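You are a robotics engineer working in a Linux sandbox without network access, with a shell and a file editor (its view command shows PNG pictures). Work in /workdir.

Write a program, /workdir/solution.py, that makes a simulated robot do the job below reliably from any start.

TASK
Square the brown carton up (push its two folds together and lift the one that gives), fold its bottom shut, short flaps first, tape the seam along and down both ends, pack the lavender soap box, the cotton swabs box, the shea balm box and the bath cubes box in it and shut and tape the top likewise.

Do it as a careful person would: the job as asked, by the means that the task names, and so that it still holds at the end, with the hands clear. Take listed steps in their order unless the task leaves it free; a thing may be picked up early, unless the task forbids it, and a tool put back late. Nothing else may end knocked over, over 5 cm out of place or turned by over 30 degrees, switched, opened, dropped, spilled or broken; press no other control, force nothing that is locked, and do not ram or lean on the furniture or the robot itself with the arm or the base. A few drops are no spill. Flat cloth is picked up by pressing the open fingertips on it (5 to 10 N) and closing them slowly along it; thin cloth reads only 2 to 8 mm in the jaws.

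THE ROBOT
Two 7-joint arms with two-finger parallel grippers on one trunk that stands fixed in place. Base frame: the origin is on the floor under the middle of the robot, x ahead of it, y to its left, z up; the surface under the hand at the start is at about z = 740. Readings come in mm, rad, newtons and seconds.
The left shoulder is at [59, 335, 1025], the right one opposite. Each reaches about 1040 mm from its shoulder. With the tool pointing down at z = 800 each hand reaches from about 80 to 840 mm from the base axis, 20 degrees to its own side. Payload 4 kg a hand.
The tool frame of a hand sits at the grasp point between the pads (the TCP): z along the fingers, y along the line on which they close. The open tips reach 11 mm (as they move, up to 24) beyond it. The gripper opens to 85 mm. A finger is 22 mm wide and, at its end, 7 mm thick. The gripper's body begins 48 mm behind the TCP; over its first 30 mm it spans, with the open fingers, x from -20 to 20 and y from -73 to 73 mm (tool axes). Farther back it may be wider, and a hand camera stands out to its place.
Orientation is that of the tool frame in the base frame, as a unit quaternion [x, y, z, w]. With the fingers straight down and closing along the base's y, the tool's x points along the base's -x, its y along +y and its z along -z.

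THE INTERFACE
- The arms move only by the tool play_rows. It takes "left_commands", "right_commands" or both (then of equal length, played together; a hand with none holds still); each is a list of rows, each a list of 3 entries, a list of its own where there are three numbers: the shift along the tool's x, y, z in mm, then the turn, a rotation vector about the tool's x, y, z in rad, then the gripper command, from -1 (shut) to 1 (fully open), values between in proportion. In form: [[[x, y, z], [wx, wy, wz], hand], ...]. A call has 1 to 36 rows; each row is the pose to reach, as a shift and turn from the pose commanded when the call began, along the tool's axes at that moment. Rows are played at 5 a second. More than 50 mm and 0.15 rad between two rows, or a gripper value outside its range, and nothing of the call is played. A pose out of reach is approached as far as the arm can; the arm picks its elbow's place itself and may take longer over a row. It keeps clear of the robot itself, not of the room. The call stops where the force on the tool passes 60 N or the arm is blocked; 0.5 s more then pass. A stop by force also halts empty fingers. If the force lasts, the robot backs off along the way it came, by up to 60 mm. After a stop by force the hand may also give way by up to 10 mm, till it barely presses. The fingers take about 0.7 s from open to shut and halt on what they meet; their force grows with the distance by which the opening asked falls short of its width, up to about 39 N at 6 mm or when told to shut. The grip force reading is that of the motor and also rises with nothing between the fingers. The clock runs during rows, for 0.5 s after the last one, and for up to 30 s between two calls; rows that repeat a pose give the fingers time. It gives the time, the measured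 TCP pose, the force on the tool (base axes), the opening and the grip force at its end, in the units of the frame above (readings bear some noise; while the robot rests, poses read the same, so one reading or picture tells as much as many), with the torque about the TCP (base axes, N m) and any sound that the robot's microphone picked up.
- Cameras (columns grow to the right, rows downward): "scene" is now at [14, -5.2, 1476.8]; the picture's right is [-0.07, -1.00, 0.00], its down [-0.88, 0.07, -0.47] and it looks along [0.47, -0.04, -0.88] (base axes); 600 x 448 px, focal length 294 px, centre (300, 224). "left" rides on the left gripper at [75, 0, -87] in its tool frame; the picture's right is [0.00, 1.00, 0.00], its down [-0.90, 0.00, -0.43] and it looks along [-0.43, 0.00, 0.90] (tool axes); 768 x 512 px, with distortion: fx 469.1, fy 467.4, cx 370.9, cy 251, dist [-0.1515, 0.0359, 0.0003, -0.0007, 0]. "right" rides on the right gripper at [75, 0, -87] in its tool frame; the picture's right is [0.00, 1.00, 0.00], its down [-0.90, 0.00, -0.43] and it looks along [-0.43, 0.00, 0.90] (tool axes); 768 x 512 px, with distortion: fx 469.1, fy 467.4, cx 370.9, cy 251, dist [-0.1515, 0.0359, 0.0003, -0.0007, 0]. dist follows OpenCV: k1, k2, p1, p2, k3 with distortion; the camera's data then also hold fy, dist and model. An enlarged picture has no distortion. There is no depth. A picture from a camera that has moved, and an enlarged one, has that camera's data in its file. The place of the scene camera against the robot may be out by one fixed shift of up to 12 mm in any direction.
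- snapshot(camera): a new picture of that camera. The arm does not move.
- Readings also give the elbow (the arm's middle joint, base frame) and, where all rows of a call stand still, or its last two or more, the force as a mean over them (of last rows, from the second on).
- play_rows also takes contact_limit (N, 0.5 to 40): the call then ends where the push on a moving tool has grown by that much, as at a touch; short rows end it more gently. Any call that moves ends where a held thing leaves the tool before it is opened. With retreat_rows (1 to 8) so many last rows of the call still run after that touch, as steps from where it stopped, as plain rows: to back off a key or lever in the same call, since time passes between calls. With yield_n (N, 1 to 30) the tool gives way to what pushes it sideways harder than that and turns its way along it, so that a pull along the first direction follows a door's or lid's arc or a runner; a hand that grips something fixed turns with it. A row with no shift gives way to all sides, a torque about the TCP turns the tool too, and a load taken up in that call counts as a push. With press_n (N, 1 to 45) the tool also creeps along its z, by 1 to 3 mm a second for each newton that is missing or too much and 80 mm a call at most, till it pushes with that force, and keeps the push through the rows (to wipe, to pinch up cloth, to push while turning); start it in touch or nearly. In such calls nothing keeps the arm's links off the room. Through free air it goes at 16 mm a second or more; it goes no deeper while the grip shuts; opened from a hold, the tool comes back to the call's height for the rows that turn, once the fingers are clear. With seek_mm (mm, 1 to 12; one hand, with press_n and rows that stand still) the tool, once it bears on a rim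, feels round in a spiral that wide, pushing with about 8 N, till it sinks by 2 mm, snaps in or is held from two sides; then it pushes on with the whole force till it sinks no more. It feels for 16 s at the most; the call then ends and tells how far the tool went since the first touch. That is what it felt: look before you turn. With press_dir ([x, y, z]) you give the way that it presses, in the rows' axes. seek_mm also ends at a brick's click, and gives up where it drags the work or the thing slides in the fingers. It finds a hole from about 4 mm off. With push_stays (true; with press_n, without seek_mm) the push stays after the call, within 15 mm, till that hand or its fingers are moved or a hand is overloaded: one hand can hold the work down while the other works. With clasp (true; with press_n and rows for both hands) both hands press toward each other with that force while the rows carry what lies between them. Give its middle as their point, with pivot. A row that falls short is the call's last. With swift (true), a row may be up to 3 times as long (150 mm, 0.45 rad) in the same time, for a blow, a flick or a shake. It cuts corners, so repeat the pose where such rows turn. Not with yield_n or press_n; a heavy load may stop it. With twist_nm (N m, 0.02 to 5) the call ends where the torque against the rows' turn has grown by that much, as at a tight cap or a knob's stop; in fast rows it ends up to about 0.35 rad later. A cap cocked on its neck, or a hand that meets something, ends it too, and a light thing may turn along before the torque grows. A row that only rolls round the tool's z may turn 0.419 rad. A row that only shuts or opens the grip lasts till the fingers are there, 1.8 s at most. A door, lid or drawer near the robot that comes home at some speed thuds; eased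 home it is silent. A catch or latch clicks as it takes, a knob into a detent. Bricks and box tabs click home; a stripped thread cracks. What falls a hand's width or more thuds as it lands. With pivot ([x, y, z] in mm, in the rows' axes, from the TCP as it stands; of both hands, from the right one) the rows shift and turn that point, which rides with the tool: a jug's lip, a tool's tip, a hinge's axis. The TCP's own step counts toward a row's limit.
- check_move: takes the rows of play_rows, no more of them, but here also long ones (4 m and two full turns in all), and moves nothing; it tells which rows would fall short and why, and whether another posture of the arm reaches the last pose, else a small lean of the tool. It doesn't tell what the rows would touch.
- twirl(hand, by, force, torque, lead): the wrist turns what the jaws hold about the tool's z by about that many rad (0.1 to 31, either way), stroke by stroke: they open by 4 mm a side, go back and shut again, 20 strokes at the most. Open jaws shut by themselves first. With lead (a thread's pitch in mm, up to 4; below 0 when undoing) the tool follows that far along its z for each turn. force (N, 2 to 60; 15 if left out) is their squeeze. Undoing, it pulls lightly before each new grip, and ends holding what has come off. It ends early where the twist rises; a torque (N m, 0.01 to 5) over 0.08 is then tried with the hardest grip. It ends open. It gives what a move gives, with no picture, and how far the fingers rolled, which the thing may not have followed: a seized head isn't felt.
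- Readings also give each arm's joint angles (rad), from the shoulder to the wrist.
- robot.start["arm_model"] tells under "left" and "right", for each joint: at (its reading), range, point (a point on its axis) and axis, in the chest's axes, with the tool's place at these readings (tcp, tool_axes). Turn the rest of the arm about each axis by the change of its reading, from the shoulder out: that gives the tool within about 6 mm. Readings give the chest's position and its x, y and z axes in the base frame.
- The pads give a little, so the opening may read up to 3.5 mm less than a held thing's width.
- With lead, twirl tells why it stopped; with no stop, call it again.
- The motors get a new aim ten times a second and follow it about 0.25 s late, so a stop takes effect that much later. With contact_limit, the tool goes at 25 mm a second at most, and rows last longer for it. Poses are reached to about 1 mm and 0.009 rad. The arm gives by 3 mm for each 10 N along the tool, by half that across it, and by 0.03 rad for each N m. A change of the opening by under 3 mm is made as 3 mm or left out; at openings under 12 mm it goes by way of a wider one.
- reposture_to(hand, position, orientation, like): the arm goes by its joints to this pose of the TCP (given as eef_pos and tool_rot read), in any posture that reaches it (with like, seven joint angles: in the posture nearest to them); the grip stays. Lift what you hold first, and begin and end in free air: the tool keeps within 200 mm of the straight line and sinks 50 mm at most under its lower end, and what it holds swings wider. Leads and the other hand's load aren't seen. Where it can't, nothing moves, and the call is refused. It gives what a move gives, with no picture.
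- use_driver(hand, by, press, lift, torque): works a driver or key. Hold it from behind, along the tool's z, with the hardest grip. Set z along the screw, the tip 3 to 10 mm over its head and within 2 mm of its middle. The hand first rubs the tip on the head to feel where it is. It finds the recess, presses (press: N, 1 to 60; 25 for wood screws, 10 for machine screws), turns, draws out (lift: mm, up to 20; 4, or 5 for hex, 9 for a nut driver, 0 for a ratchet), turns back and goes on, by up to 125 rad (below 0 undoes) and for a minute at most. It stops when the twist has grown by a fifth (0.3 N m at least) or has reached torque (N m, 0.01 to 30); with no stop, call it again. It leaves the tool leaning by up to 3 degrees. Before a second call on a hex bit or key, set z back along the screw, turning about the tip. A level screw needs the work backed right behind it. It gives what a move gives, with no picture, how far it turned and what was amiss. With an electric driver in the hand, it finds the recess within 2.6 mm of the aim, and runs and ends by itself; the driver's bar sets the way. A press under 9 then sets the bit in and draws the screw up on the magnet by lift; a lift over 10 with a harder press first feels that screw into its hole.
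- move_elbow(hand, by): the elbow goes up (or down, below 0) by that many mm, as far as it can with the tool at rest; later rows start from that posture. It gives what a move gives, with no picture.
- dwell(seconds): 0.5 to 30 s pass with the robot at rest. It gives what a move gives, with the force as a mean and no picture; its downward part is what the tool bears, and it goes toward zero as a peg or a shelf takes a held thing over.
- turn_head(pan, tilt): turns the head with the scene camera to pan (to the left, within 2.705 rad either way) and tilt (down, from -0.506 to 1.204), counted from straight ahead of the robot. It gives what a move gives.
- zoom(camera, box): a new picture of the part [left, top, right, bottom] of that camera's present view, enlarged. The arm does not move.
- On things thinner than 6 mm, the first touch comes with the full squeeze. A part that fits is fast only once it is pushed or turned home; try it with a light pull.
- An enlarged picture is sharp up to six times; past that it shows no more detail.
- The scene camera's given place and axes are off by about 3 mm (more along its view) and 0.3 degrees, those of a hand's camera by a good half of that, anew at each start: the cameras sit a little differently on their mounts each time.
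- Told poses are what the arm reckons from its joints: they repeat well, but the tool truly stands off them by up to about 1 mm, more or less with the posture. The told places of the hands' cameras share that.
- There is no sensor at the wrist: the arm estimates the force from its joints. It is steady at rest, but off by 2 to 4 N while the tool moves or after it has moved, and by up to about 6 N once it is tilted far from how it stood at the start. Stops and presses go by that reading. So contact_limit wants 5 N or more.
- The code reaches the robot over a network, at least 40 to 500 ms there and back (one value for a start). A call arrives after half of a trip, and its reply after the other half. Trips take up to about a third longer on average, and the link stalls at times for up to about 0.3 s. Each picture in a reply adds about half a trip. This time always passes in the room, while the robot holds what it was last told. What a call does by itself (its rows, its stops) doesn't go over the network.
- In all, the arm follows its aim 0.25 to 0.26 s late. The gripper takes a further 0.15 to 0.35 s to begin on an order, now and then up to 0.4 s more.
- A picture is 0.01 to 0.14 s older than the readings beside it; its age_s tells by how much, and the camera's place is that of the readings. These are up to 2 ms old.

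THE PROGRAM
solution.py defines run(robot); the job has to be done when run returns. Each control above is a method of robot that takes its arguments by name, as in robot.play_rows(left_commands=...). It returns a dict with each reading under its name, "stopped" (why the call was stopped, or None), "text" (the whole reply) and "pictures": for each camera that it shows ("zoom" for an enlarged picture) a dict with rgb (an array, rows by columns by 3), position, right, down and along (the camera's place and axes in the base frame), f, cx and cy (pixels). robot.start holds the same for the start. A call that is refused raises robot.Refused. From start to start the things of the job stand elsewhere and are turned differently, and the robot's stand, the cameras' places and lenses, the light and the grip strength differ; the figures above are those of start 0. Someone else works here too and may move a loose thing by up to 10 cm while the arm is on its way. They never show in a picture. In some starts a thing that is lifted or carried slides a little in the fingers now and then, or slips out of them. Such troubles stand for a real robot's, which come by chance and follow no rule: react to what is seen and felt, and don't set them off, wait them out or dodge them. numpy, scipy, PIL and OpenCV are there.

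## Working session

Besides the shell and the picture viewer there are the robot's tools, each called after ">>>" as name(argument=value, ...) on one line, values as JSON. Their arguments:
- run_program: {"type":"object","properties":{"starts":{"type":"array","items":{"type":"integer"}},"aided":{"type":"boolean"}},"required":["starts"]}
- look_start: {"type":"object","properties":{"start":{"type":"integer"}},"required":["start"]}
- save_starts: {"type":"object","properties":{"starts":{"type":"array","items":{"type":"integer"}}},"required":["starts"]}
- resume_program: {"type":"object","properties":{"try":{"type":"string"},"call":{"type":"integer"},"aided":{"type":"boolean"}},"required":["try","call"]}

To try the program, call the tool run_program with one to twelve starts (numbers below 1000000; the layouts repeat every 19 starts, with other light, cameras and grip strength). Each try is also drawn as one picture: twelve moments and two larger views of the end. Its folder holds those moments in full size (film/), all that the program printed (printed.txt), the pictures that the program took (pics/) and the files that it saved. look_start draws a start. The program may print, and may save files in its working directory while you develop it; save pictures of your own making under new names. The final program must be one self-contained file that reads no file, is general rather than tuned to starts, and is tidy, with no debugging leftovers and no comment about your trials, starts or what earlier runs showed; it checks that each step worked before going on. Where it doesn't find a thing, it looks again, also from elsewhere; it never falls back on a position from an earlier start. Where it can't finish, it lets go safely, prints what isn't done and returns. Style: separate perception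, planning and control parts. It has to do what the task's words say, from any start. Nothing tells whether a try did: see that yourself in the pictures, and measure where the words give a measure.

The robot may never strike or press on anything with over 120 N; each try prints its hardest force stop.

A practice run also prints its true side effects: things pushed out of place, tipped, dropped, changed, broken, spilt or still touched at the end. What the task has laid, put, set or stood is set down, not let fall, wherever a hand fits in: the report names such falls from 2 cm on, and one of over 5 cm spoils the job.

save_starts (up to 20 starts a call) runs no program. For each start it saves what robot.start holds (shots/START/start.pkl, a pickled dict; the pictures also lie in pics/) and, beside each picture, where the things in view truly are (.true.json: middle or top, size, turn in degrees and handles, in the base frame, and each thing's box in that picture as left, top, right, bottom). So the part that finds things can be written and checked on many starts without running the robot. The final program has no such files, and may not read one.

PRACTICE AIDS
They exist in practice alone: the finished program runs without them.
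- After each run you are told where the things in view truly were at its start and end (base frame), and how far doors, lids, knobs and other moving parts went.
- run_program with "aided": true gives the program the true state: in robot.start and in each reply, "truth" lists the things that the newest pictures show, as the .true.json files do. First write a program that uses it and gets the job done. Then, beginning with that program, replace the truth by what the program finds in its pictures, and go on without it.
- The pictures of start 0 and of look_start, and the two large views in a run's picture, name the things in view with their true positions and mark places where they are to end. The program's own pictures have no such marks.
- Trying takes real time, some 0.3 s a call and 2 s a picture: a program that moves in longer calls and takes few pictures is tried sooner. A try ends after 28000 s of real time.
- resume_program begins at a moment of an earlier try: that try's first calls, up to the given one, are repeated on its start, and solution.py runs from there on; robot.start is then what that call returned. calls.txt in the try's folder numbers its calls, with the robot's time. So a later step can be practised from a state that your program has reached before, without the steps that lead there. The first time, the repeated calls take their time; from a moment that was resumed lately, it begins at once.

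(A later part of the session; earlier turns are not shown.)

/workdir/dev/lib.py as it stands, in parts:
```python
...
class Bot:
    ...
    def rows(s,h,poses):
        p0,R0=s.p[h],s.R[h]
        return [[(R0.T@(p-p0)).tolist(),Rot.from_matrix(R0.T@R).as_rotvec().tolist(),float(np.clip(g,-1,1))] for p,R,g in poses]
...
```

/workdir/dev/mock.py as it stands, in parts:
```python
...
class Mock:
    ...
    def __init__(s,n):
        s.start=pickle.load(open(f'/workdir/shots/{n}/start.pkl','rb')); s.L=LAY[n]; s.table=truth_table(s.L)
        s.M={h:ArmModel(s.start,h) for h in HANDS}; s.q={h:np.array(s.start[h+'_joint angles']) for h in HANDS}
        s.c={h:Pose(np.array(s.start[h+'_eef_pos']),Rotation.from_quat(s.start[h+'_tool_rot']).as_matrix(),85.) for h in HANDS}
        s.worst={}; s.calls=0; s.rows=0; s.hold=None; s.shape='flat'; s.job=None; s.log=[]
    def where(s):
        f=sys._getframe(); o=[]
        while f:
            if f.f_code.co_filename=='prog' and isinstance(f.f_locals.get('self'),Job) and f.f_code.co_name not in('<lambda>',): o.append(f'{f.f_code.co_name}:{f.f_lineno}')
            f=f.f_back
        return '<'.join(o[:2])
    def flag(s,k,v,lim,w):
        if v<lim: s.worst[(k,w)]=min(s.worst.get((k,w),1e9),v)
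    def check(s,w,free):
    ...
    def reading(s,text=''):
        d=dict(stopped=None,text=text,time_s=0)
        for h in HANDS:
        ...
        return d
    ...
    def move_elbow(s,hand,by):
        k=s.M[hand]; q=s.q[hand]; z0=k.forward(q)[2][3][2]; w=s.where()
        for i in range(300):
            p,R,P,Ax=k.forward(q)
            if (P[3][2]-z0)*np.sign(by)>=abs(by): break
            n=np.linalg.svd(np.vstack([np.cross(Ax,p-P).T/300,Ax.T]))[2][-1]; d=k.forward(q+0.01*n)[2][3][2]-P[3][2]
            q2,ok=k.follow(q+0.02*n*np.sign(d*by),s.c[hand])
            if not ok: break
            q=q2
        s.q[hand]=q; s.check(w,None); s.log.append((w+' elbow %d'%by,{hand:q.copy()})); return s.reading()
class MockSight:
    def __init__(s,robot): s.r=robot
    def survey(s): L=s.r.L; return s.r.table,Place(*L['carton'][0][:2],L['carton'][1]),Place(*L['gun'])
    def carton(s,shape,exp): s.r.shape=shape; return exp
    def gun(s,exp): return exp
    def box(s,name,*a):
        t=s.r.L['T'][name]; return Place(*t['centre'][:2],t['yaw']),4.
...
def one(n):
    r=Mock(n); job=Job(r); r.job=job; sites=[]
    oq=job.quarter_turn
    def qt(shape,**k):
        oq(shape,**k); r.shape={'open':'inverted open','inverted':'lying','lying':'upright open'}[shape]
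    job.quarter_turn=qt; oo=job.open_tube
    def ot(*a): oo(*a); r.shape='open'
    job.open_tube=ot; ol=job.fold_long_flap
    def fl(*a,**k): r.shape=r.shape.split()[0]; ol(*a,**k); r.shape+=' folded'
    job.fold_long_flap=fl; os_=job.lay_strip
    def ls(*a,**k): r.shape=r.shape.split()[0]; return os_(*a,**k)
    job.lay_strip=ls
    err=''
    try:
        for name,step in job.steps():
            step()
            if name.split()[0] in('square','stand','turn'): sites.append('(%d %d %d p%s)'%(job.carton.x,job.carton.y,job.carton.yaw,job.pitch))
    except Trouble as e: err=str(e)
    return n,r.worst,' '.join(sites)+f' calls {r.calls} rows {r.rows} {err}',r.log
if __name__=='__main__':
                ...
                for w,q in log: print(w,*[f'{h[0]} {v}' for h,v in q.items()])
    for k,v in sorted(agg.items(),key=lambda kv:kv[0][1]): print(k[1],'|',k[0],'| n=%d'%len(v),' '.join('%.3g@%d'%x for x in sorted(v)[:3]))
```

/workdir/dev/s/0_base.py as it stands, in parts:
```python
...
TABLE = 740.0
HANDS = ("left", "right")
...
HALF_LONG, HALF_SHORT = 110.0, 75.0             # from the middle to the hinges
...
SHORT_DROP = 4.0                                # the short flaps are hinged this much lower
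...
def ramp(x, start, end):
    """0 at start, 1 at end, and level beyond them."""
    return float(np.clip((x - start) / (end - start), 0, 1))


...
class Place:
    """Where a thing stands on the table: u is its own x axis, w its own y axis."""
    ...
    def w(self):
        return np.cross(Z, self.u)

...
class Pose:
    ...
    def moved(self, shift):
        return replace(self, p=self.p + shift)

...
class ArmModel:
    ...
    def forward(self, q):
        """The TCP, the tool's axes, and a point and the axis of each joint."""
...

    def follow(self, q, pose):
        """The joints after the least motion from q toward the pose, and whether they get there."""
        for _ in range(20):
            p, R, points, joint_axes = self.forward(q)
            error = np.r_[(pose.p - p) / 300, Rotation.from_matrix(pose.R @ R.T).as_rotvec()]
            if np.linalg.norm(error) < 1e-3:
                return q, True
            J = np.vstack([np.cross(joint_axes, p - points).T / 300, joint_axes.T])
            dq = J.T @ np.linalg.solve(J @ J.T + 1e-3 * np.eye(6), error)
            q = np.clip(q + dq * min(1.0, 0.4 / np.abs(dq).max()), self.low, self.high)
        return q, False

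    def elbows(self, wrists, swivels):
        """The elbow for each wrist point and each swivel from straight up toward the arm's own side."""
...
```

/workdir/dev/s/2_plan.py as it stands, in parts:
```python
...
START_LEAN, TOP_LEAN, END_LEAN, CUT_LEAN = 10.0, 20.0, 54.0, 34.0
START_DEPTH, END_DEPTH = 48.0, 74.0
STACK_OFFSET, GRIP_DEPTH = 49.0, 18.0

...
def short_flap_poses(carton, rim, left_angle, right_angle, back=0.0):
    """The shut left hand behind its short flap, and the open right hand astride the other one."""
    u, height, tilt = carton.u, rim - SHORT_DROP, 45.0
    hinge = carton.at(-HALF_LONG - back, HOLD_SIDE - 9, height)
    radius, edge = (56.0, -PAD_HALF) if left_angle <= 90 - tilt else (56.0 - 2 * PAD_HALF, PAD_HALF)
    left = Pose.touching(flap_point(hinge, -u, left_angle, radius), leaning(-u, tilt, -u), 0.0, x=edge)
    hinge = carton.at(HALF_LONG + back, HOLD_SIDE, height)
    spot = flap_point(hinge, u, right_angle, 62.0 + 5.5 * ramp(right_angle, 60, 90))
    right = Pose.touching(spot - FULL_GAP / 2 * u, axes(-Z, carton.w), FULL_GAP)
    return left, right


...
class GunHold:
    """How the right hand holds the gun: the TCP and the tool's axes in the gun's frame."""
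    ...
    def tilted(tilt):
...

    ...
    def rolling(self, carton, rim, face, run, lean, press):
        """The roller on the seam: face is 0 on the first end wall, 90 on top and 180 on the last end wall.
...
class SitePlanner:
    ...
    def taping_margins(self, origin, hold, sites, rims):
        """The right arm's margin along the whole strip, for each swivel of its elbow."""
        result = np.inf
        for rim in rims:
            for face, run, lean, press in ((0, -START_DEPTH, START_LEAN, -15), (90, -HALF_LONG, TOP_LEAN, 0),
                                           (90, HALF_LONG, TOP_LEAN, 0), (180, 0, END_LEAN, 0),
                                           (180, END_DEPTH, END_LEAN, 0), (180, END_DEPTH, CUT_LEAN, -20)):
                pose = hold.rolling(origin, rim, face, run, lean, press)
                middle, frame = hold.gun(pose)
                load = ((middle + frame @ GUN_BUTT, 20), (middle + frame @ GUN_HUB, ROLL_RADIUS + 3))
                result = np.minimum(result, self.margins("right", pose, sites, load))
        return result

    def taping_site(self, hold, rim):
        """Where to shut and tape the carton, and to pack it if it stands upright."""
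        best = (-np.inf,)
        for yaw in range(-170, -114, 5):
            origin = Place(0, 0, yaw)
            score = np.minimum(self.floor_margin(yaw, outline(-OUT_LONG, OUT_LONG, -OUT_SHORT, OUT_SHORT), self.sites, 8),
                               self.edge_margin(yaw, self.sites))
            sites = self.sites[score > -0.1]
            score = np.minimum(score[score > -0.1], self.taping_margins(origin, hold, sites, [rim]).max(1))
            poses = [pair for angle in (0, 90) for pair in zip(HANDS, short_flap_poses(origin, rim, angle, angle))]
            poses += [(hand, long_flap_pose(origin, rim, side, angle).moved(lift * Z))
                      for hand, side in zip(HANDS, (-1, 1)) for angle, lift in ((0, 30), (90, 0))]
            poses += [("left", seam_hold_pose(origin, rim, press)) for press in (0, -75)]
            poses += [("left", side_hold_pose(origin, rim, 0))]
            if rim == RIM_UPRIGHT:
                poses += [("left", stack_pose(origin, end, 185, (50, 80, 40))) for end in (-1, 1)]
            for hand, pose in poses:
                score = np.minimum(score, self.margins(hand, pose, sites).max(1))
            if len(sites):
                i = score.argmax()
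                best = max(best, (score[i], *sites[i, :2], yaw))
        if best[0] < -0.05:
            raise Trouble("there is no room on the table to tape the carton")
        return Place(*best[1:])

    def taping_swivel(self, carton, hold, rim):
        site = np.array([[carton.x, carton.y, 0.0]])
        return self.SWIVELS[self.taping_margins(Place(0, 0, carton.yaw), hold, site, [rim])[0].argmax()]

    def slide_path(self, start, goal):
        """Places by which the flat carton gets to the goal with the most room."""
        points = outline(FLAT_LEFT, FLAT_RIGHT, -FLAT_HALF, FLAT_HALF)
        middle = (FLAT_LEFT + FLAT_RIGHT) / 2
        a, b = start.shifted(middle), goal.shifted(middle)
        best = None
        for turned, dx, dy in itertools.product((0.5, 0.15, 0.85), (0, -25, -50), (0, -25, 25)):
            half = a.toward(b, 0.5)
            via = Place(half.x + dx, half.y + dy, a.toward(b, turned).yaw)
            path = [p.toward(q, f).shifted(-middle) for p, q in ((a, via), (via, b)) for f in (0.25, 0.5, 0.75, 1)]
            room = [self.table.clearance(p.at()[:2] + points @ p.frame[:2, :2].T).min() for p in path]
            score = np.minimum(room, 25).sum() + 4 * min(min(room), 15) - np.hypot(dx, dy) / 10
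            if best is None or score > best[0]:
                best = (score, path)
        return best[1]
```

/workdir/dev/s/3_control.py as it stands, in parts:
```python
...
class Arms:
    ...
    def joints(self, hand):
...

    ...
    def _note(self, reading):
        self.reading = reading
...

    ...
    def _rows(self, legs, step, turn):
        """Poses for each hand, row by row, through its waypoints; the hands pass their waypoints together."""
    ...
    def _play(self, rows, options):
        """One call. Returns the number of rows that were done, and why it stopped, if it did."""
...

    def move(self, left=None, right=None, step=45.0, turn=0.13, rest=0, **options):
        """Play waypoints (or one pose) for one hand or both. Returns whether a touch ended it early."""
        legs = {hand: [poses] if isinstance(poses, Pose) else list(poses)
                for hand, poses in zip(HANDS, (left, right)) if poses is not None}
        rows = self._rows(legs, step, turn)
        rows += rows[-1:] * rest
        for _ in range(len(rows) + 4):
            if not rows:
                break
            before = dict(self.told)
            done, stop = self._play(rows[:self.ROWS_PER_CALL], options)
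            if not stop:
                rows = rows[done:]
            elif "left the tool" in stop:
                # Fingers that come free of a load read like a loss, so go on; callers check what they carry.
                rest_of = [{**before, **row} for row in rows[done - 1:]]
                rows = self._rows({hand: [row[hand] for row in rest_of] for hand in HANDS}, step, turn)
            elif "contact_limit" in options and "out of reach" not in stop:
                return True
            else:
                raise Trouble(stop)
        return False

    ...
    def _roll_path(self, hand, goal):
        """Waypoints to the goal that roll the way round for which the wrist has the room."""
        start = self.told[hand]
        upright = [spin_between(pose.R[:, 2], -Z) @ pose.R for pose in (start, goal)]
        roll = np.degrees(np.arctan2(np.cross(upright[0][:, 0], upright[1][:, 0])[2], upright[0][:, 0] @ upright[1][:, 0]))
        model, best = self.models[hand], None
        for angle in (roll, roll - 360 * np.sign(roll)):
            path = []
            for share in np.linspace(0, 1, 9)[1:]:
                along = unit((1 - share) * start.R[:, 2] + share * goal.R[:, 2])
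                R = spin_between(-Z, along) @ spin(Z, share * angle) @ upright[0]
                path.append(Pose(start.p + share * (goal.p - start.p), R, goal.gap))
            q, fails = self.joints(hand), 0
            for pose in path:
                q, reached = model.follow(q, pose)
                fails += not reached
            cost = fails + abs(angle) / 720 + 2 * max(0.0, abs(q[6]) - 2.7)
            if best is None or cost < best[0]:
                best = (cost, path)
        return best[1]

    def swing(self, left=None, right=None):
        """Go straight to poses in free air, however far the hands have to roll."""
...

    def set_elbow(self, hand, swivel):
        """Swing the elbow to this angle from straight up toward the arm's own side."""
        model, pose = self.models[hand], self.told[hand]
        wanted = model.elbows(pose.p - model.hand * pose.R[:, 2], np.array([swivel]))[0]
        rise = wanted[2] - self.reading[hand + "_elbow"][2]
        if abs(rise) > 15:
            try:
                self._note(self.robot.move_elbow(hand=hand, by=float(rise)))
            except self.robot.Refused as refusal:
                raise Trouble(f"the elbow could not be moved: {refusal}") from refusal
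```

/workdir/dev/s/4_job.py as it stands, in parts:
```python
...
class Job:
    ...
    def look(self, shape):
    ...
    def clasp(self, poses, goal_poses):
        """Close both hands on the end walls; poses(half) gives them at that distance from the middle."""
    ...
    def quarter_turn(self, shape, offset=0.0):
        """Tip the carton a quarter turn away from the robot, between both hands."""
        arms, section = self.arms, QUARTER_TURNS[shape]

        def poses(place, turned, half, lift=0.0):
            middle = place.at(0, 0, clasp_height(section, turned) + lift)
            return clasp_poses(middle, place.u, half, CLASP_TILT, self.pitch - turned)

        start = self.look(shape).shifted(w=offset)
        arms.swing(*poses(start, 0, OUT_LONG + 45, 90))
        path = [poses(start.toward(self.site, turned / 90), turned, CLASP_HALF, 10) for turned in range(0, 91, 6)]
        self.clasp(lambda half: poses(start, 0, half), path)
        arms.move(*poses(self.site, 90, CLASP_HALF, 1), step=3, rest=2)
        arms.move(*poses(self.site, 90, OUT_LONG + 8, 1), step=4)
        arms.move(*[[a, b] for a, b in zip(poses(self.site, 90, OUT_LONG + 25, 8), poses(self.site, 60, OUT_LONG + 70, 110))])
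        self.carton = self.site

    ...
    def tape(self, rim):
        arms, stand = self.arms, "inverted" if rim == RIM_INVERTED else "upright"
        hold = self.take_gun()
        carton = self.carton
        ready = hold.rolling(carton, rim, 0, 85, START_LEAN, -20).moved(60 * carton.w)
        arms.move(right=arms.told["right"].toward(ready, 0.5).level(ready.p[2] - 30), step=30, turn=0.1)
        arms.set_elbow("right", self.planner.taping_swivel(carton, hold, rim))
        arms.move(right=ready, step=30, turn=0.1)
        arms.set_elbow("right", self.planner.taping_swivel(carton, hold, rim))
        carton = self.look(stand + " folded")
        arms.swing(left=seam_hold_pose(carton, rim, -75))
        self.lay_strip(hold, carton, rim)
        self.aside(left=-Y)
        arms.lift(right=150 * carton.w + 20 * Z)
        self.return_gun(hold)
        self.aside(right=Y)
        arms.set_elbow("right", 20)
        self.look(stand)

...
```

```bash
cd /workdir/dev/s && python3 - <<'E'
p='0_base.py'; s=open(p).read()
s+='''
    def swivel(self, points):
        """The elbow's swivel, from the points of the joints."""
        up, out, down = self.elbows(points[5], np.array([0.0, 90.0, 180.0]))
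        middle = (up + down) / 2
        return np.degrees(np.arctan2((points[3] - middle) @ (out - middle), (points[3] - middle) @ (up - middle)))

    def margin(self, q):
        """How far a posture is from the joints' limits and from an awkward elbow (rad)."""
        points = self.forward(q)[2]
        limits = np.minimum(q - self.low, self.high - q) + 0.08 * (np.arange(7) == 3)
        return min(limits.min(), q[1] - 0.1, np.radians(self.swivel(points) + 4), (points[3, 2] - TABLE - 220) / 150)

    def margins_along(self, q, poses):
        """The margin at each pose as the arm follows them from q; -1 from where it falls short."""
        result = np.full(len(poses), -1.0)
        for i, pose in enumerate(poses):
            q, reached = self.follow(q, pose)
            if not reached:
                break
            result[i] = self.margin(q)
        return result

    def swung(self, q, pose):
        """The postures that the elbow can swing to with the tool at rest, as (swivel, joints)."""
        found = []
        for way in (1, -1):
            now = q
            for _ in range(24):
                p, _, points, joint_axes = self.forward(now)
                free = np.linalg.svd(np.vstack([np.cross(joint_axes, p - points).T / 300, joint_axes.T]))[2][-1]
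                gain = self.swivel(self.forward(now + 0.01 * free)[2]) - self.swivel(points)
                now, reached = self.follow(now + 0.2 * way * np.sign(gain) * free, pose)
                swivel = self.swivel(self.forward(now)[2])
                if not reached or (swivel > 100 if way > 0 else swivel < 5):
                    break
                if swivel >= 5:
                    found.append((swivel, now))
        return found
'''
open(p,'w').write(s)
p='3_control.py'; s=open(p).read()
a=s.index('    def set_elbow')
s=s[:a].rstrip()+'\n'
s=s.replace('''    def move(self, left''','''    def _set_elbow(self, hand, q):
        """Swing the elbow to its place in this posture, with the tool at rest."""
        model = self.models[hand]
        now = model.forward(self.joints(hand))[2]
        try:
            if model.swivel(now) > 2:
                self._note(self.robot.move_elbow(hand=hand, by=float(model.forward(q)[2][3, 2] - now[3, 2])))
            else:
                pose = self.told[hand]
                self._note(self.robot.reposture_to(hand=hand, position=pose.p.tolist(), like=q.tolist(),
                                                   orientation=Rotation.from_matrix(pose.R).as_quat().tolist()))
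        except self.robot.Refused:
            pass

    def ready_elbow(self, hand, poses, enough=0.12):
        """Set the elbow so that the arm can follow the poses. Returns how many of them it then can."""
        model, q = self.models[hand], self.joints(hand)
        margins = model.margins_along(q, poses)
        if margins.min() >= enough:
            return len(poses)

        def merit(margins, swivel):
            return np.minimum.accumulate(np.minimum(margins, 0.35)).mean() + min(margins.min(), 0.35) - abs(swivel - 40) / 900

        best = (merit(margins, 40), margins, None)
        for swivel, posture in model.swung(q, self.told[hand]):
            margins = model.margins_along(posture, poses)
            if merit(margins, swivel) > best[0] + 0.01:
                best = (merit(margins, swivel), margins, posture)
        _, margins, posture = best
        if posture is not None:
            self._set_elbow(hand, posture)
        tight = np.flatnonzero(margins < min(0.06, margins[0] - 0.01))
        return max(2, tight[0] - 2) if len(tight) else len(poses)

    def prepare(self, left=None, right=None):
        """Set the elbows for a whole manoeuvre while the hands are still free."""
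        for hand, poses in zip(HANDS, (left, right)):
            if poses is not None:
                self.ready_elbow(hand, [row[hand] for row in self._rows({hand: list(poses)}, 60, 0.2)], enough=0.25)

    def move(self, left''')
s=s.replace('''            done, stop = self._play(rows[:self.ROWS_PER_CALL], options)
''','''            count = min(self.ready_elbow(hand, [row[hand] for row in rows[:self.ROWS_PER_CALL]]) for hand in rows[0])
            done, stop = self._play(rows[:count], options)
''')
s=s.replace('''            q, fails = self.joints(hand), 0
            for pose in path:
                q, reached = model.follow(q, pose)
                fails += not reached
            cost = fails + abs(angle) / 720 + 2 * max(0.0, abs(q[6]) - 2.7)
''','''            q, beyond = self.joints(hand), 0.0
            for pose in path:
                q = model.follow(q, pose, limited=False)[0]
                beyond = max(beyond, abs(q[6]) - 2.6)
            cost = beyond + abs(angle) / 720
''')
open(p,'w').write(s)
p='0_base.py'; s=open(p).read()
s=s.replace("def follow(self, q, pose):","def follow(self, q, pose, limited=True):")
s=s.replace('''            q = np.clip(q + dq * min(1.0, 0.4 / np.abs(dq).max()), self.low, self.high)
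''','''            q = q + dq * min(1.0, 0.4 / np.abs(dq).max())
            if limited:
                q = np.clip(q, self.low, self.high)
''')
open(p,'w').write(s)
p='4_job.py'; s=open(p).read()
s=s.replace('''        arms.set_elbow("right", self.planner.taping_swivel(carton, hold, rim))
''','').replace('''        arms.set_elbow("right", 20)
''','')
s=s.replace('''        carton = self.look(stand + " folded")
        arms.swing(left=seam''','''        arms.prepare(right=[hold.rolling(carton, rim, *where) for where in STRIP])
        carton = self.look(stand + " folded")
        arms.swing(left=seam''')
s=s.replace('''        self.clasp(lambda half: poses(start, 0, half), path)''','''        arms.prepare(*zip(*path))
        self.clasp(lambda half: poses(start, 0, half), path)''')
open(p,'w').write(s)
p='2_plan.py'; s=open(p).read()
a=s.index('    def taping_swivel'); b=s.index('    def slide_path')
s=s[:a]+s[b:]
s=s.replace('''            for face, run, lean, press in ((0, -START_DEPTH, START_LEAN, -15), (90, -HALF_LONG, TOP_LEAN, 0),
                                           (90, HALF_LONG, TOP_LEAN, 0), (180, 0, END_LEAN, 0),
                                           (180, END_DEPTH, END_LEAN, 0), (180, END_DEPTH, CUT_LEAN, -20)):
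                pose = hold.rolling(origin, rim, face, run, lean, press)
''','''            for where in STRIP:
                pose = hold.rolling(origin, rim, *where)
''')
s=s.replace('''STACK_OFFSET, GRIP_DEPTH''','''STRIP = ((0, -START_DEPTH, START_LEAN, -15), (90, -HALF_LONG, TOP_LEAN, 0), (90, HALF_LONG, TOP_LEAN, 0),
         (180, 0, END_LEAN, 0), (180, END_DEPTH, END_LEAN, 0), (180, END_DEPTH, CUT_LEAN, -20))
STACK_OFFSET, GRIP_DEPTH''')
s=s.replace("u, height, tilt = carton.u, rim - SHORT_DROP, 45.0","u, height, tilt = carton.u, rim - SHORT_DROP, 20 + 25 * ramp(left_angle, 10, 45)")
s=s.replace("poses = [pair for angle in (0, 90) for pair in zip(HANDS, short_flap_poses(origin, rim, angle, angle))]",
"poses = [(hand, pose.moved(lift * Z)) for angle, lift in ((0, 40), (45, 0), (90, 0))\n                     for hand, pose in zip(HANDS, short_flap_poses(origin, rim, angle, angle, back=lift / 2))]")
open(p,'w').write(s)
E
cd /workdir && python3 - <<'E'
p='dev/mock.py'; s=open(p).read()
s=s.replace('''class MockSight''','''    def reposture_to(s,hand,position,orientation,like):
        s.flag(hand[0]+' REPOSTURE',-1,0,s.where()); s.q[hand]=np.array(like); return s.reading()
class MockSight''')
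s=s.replace("s.q[hand]=q; s.check(w,None);","s.q[hand]=q; s.elb+=1; s.check(w,None); s.flag(hand[0]+' elbow in contact',-1,0,w) if (w.split(':')[0] in ('clasp','open_tube','lay_strip','fold_long_flap','fold_short_flaps','drag_open','slide_flat') and 'ready_elbow'==sys._getframe(2).f_code.co_name and sys._getframe(3).f_code.co_name!='prepare' and sys._getframe(5).f_code.co_name!='swing') else 0;").replace("s.calls=0;","s.calls=0; s.elb=0;").replace("rows {r.rows}","rows {r.rows} elb {r.elb}")
s=s.replace("""    for k,v in sorted(agg.items(),key=lambda kv:kv[0][1]): print(k[1],'|',k[0],'| n=%d'%len(v),' '.join('%.3g@%d'%x for x in sorted(v)[:3]))""",
"""    G={}
    for k,v in agg.items(): G.setdefault((k[1].split(':')[0]+'<'+k[1].split('<')[-1].split(':')[0],k[0]),[]).extend((a,n,k[1].split('<')[0].split(':')[1]) for a,n in v)
    for k,v in sorted(G.items()): print(*k,'n=%d'%len({x[1] for x in v}),'%.3g@%d L%s'%min(v),'lines',*sorted({x[2] for x in v})[:6])
    open('/tmp/prog.py','w').write(src)""")
open(p,'w').write(s)
E
export OMP_NUM_THREADS=1 OPENBLAS_NUM_THREADS=1; time python3 dev/mock.py 0 12
```

```text
0 (500 -150 -90 p40) (470 -90 -135 p40) (480 -110 -135 p40) calls 228 rows 2060 elb 16 
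12 (340 -200 -96 p20) (410 -170 -135 p20) (410 -190 -130 p40) calls 274 rows 2118 elb 18 
aside<bring_to_taping l j5 n=1 0@12 L791 lines 791
aside<fold_shut l column n=1 1.88@12 L791 lines 791
aside<fold_shut l j5 n=1 0.0337@12 L791 lines 791
aside<stand_inverted l REACH n=1 -0.519@12 L791 lines 791
aside<stand_inverted l j5 n=1 0@12 L791 lines 791
aside<tape l column n=1 -63.3@12 L791 lines 791
aside<tape r j3 n=1 0@0 L791 lines 791
clasp<carry_shut l REPOSTURE n=1 -1@12 L851 lines 851
clasp<carry_shut l j5 n=1 0.0155@12 L851 lines 851 852 853 854
drag_open<bring_to_taping l j5 n=1 0@12 L893 lines 893 894 895 896 897 899
fold_long_flap<fold_shut l elbow in contact n=1 -1@0 L944 lines 944
fold_long_flap<fold_shut l j5 n=1 0@12 L939 lines 939 940 941 944
fold_long_flap<fold_shut l j6 n=1 0.00824@0 L939 lines 939
fold_long_flap<fold_shut l j7 n=1 0@12 L940 lines 940 941 944
fold_short_flaps<fold_shut arms n=2 -11@0 L934 lines 932 934
fold_short_flaps<fold_shut l REACH n=1 -96.6@0 L934 lines 934
fold_short_flaps<fold_shut l REPOSTURE n=1 -1@12 L928 lines 928
fold_short_flaps<fold_shut l j4 n=1 0@0 L934 lines 934
fold_short_flaps<fold_shut l j5 n=1 0@12 L928 lines 928
fold_shut<fold_shut l j5 n=1 0@12 L955 lines 951 953 955
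fold_shut<fold_shut l j7 n=1 0.00993@12 L953 lines 953
lay_strip<tape arms n=2 -33@12 L991 lines 1000 1001 1002 990 991 992
lay_strip<tape l column n=1 -67.9@12 L1000 lines 1000 1001 1002 1003 1005 1008
lay_strip<tape l elbow in contact n=1 -1@0 L1014 lines 1014
lay_strip<tape l j6 n=1 0.043@12 L990 lines 990 991
lay_strip<tape r REACH n=2 -114@0 L1005 lines 1002 1003 1005 1008 1011 1012
lay_strip<tape r chest n=1 -10.8@0 L1005 lines 1003 1005 1008 1011 1012
lay_strip<tape r elbow in contact n=1 -1@12 L1003 lines 1003
lay_strip<tape r j2 n=1 0@0 L1005 lines 1005 1008 1011
lay_strip<tape r j3 n=1 0@0 L1000 lines 1000 1001 1002 1003 1005 1008
lay_strip<tape r j4 n=1 0@12 L990 lines 990 991 992
lay_strip<tape r j6 n=1 0@12 L992 lines 992
lay_strip<tape r leaflet n=1 16.3@12 L990 lines 990 991
open_tube<square_up l goods n=1 3.55@12 L827 lines 827 829
open_tube<square_up r elbow in contact n=1 -1@12 L827 lines 827
return_gun<tape r REACH n=2 -295@0 L979 lines 979
return_gun<tape r chest n=1 -13.7@0 L979 lines 979
return_gun<tape r j3 n=1 0@0 L979 lines 979
return_gun<tape r j6 n=2 0@0 L979 lines 979
slide_flat<square_up r REPOSTURE n=1 -1@12 L809 lines 809
tape<tape arms n=2 -37.7@0 L1025 lines 1025
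tape<tape l column n=1 1.52@12 L1025 lines 1025
tape<tape l j6 n=1 0.0142@12 L1025 lines 1025
tape<tape r REACH n=2 -241@0 L1022 lines 1021 1022 1028
tape<tape r j3 n=1 0@0 L1022 lines 1022 1025 1028
tape<tape r j4 n=2 0@0 L1022 lines 1022 1025
tape<tape r j6 n=2 0@0 L1021 lines 1021 1022 1028
tape<tape r leaflet n=1 16.3@12 L1022 lines 1022 1025
real	0m14.954s
user	0m29.287s
sys	0m0.087s
```

```bash
cd /workdir && export OMP_NUM_THREADS=1 OPENBLAS_NUM_THREADS=1; python3 dev/mock.py 0 -v | grep -E "^(take_gun|tape:|lay_strip|return_gun)" | head -34 | cut -c1-130; cat > dev/k.py <<'E'
import sys; sys.argv=['x']; __name__='x'; exec(open('/workdir/dev/mock.py').read())
r=Mock(0); m=r.M['right']; hold=GunHold.tilted(25)
def sols(m,pose):
    out=[]
    for q3 in (-2.5,-1.6,-0.6):
      for q5,q6 in ((0.5,1.2),(-2.2,-1.2),(2.2,-1.2),(-1.,1.2),(1.8,1.2),(0,-1)):
        for q7 in (-1.6,1.6):
            q=np.array([0,0.8,q3,1.5,q5,q6,q7])
            for _ in range(3): q,ok=m.follow(q,pose,False)
            q=(q+np.pi)%(2*np.pi)-np.pi
            if ok and q[1]>0 and q[3]>0 and q[5]>0: return q
for C,rim in ((Place(470,-90,-135),RIM_INVERTED),(Place(410,-190,-130),RIM_UPRIGHT)):
  for wh in [(0,85,10,-20)]+list(STRIP):
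    pose=hold.rolling(C,rim,*wh); q=sols(m,pose); m.low-=1; m.high+=1; S=sorted(m.swung(q,pose),key=lambda t:t[0]); m.low+=1; m.high-=1
    print(wh,pose.p.round(),*['%d:%s'%(min(S,key=lambda t:abs(t[0]-a))[0],min(S,key=lambda t:abs(t[0]-a))[1].round(1)) for a in (40,75)])
E
python3 dev/k.py
```

```text
take_gun:964<tape:1018 r [-1.48  0.99 -1.54  1.89  1.21  0.97 -0.46]
take_gun:968<tape:1018 r [-1.42  1.1  -1.33  2.    1.5   0.8  -0.65]
take_gun:969<tape:1018 r [-1.38  1.19 -1.23  2.03  1.67  0.76 -0.76]
take_gun:970<tape:1018 r [-1.38  1.19 -1.23  2.03  1.67  0.76 -0.76]
take_gun:971<tape:1018 r [-1.51  0.92 -1.61  1.81  1.08  1.05 -0.37]
tape:1021 elbow 69 r [-1.49  0.69 -1.33  1.81  0.77  0.8  -0.12]
tape:1021 r [-0.78  0.69 -1.19  1.08  0.44  1.69 -0.46]
tape:1021 elbow 13 r [-0.74  0.64 -1.04  1.09  0.34  1.67 -0.39]
tape:1021 r [-0.55  0.71 -1.    0.83  0.31  1.89 -0.51]
tape:1021 r [-0.3   0.78 -0.72  0.48  0.11  2.04 -0.56]
tape:1022 r [ 0.1   1.11 -3.05  0.03  1.73  2.04  3.05]
tape:1025 elbow 154 l [-0.49  0.42 -1.15  1.63  0.39  1.35  0.85]
tape:1025 l [ 0.68  0.9  -0.97  0.84  0.88  1.76  1.03]
lay_strip:990<tape:1026 l [ 0.66  0.93 -0.96  0.94  0.89  1.68  0.98]
lay_strip:991<tape:1026 l [ 0.63  0.97 -0.95  1.04  0.91  1.57  0.92]
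lay_strip:992<tape:1026 r [ 0.2   1.45 -3.05  0.16  1.73  2.04  3.05]
lay_strip:993<tape:1026 r [ 0.18  1.5  -3.05  0.28  1.64  2.04  3.05]
lay_strip:994<tape:1026 r [ 0.18  1.39 -3.05  0.16  1.66  2.04  3.05]
lay_strip:995<tape:1026 r [ 0.13  1.6  -3.05  0.74  1.47  2.04  3.05]
lay_strip:997<tape:1026 r [ 0.1   1.66 -3.05  0.93  1.4   2.04  3.05]
lay_strip:998<tape:1026 l [ 0.64  0.95 -0.96  1.    0.9   1.61  0.95]
lay_strip:999<tape:1026 l [ 0.6   0.87 -0.99  1.09  0.86  1.63  0.92]
lay_strip:1000<tape:1026 l [ 0.57  0.27 -0.29  2.15  1.8   0.1  -1.79]
lay_strip:1001<tape:1026 l [ 0.33  0.43 -0.62  2.21  2.22  0.32 -2.16]
lay_strip:1002<tape:1026 r [-0.05  1.79 -3.05  1.56  0.94  2.04  3.05]
lay_strip:1003<tape:1026 r [-0.24  1.96 -3.05  2.03  0.69  2.04  3.05]
lay_strip:1005<tape:1026 r [-0.23  2.13 -3.05  2.07  0.69  2.04  3.05]
lay_strip:1008<tape:1026 r [-0.19  2.09 -3.05  2.    0.75  2.04  3.05]
lay_strip:1008<tape:1026 r [-0.17  2.07 -3.05  1.96  0.79  2.04  3.05]
lay_strip:1008<tape:1026 r [-0.15  2.05 -3.05  1.92  0.82  2.04  3.05]
lay_strip:1008<tape:1026 r [-0.13  2.03 -3.05  1.87  0.85  2.04  3.05]
lay_strip:1011<tape:1026 r [-0.22  2.04 -3.05  1.98  0.69  2.04  3.05]
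lay_strip:1012<tape:1026 r [-0.22  1.79 -3.05  1.86  0.72  2.04  3.05]
lay_strip:1013<tape:1026 l [ 0.41  0.34 -0.49  2.18  2.06  0.2  -2.03]Traceback (most recent call last):
  File "/workdir/dev/k.py", line 14, in <module>
    pose=hold.rolling(C,rim,*wh); q=sols(m,pose); m.low-=1; m.high+=1; S=sorted(m.swung(q,pose),key=lambda t:t[0]); m.low+=1; m.high-=1
                                                                                ~~~~~~~^^^^^^^^
  File "prog", line 261, in swung
  File "prog", line 198, in forward
TypeError: unsupported operand type(s) for -: 'NoneType' and 'float'
```

```bash
cd /workdir; ls; ls dev dev/s; wc -l dev/s/*.py dev/mock.py
```

```text
dev
last.sh
mk.sh
mont.py
pics
runs
shots
solution.py
start0
v
dev:
cl.py
e1.py
e10.py
e11.py
e12.py
e13.py
e14.py
e15.py
e16.py
e17.py
e18.py
e19.py
e2.py
e20.py
e3.py
e4.py
e5.py
e6.py
e7.py
e8.py
e9.py
fl.py
k.py
lay.py
layouts.pkl
lays.py
lib.py
mock.py
s
short.py
sq.py
state
t.py
t2.py
t3.py
table_truth.py
tp.py
util.py
vee.py

dev/s:
0_base.py
2_plan.py
3_control.py
4_job.py
  270 dev/s/0_base.py
  309 dev/s/2_plan.py
  178 dev/s/3_control.py
  310 dev/s/4_job.py
  134 dev/mock.py
 1201 total
```

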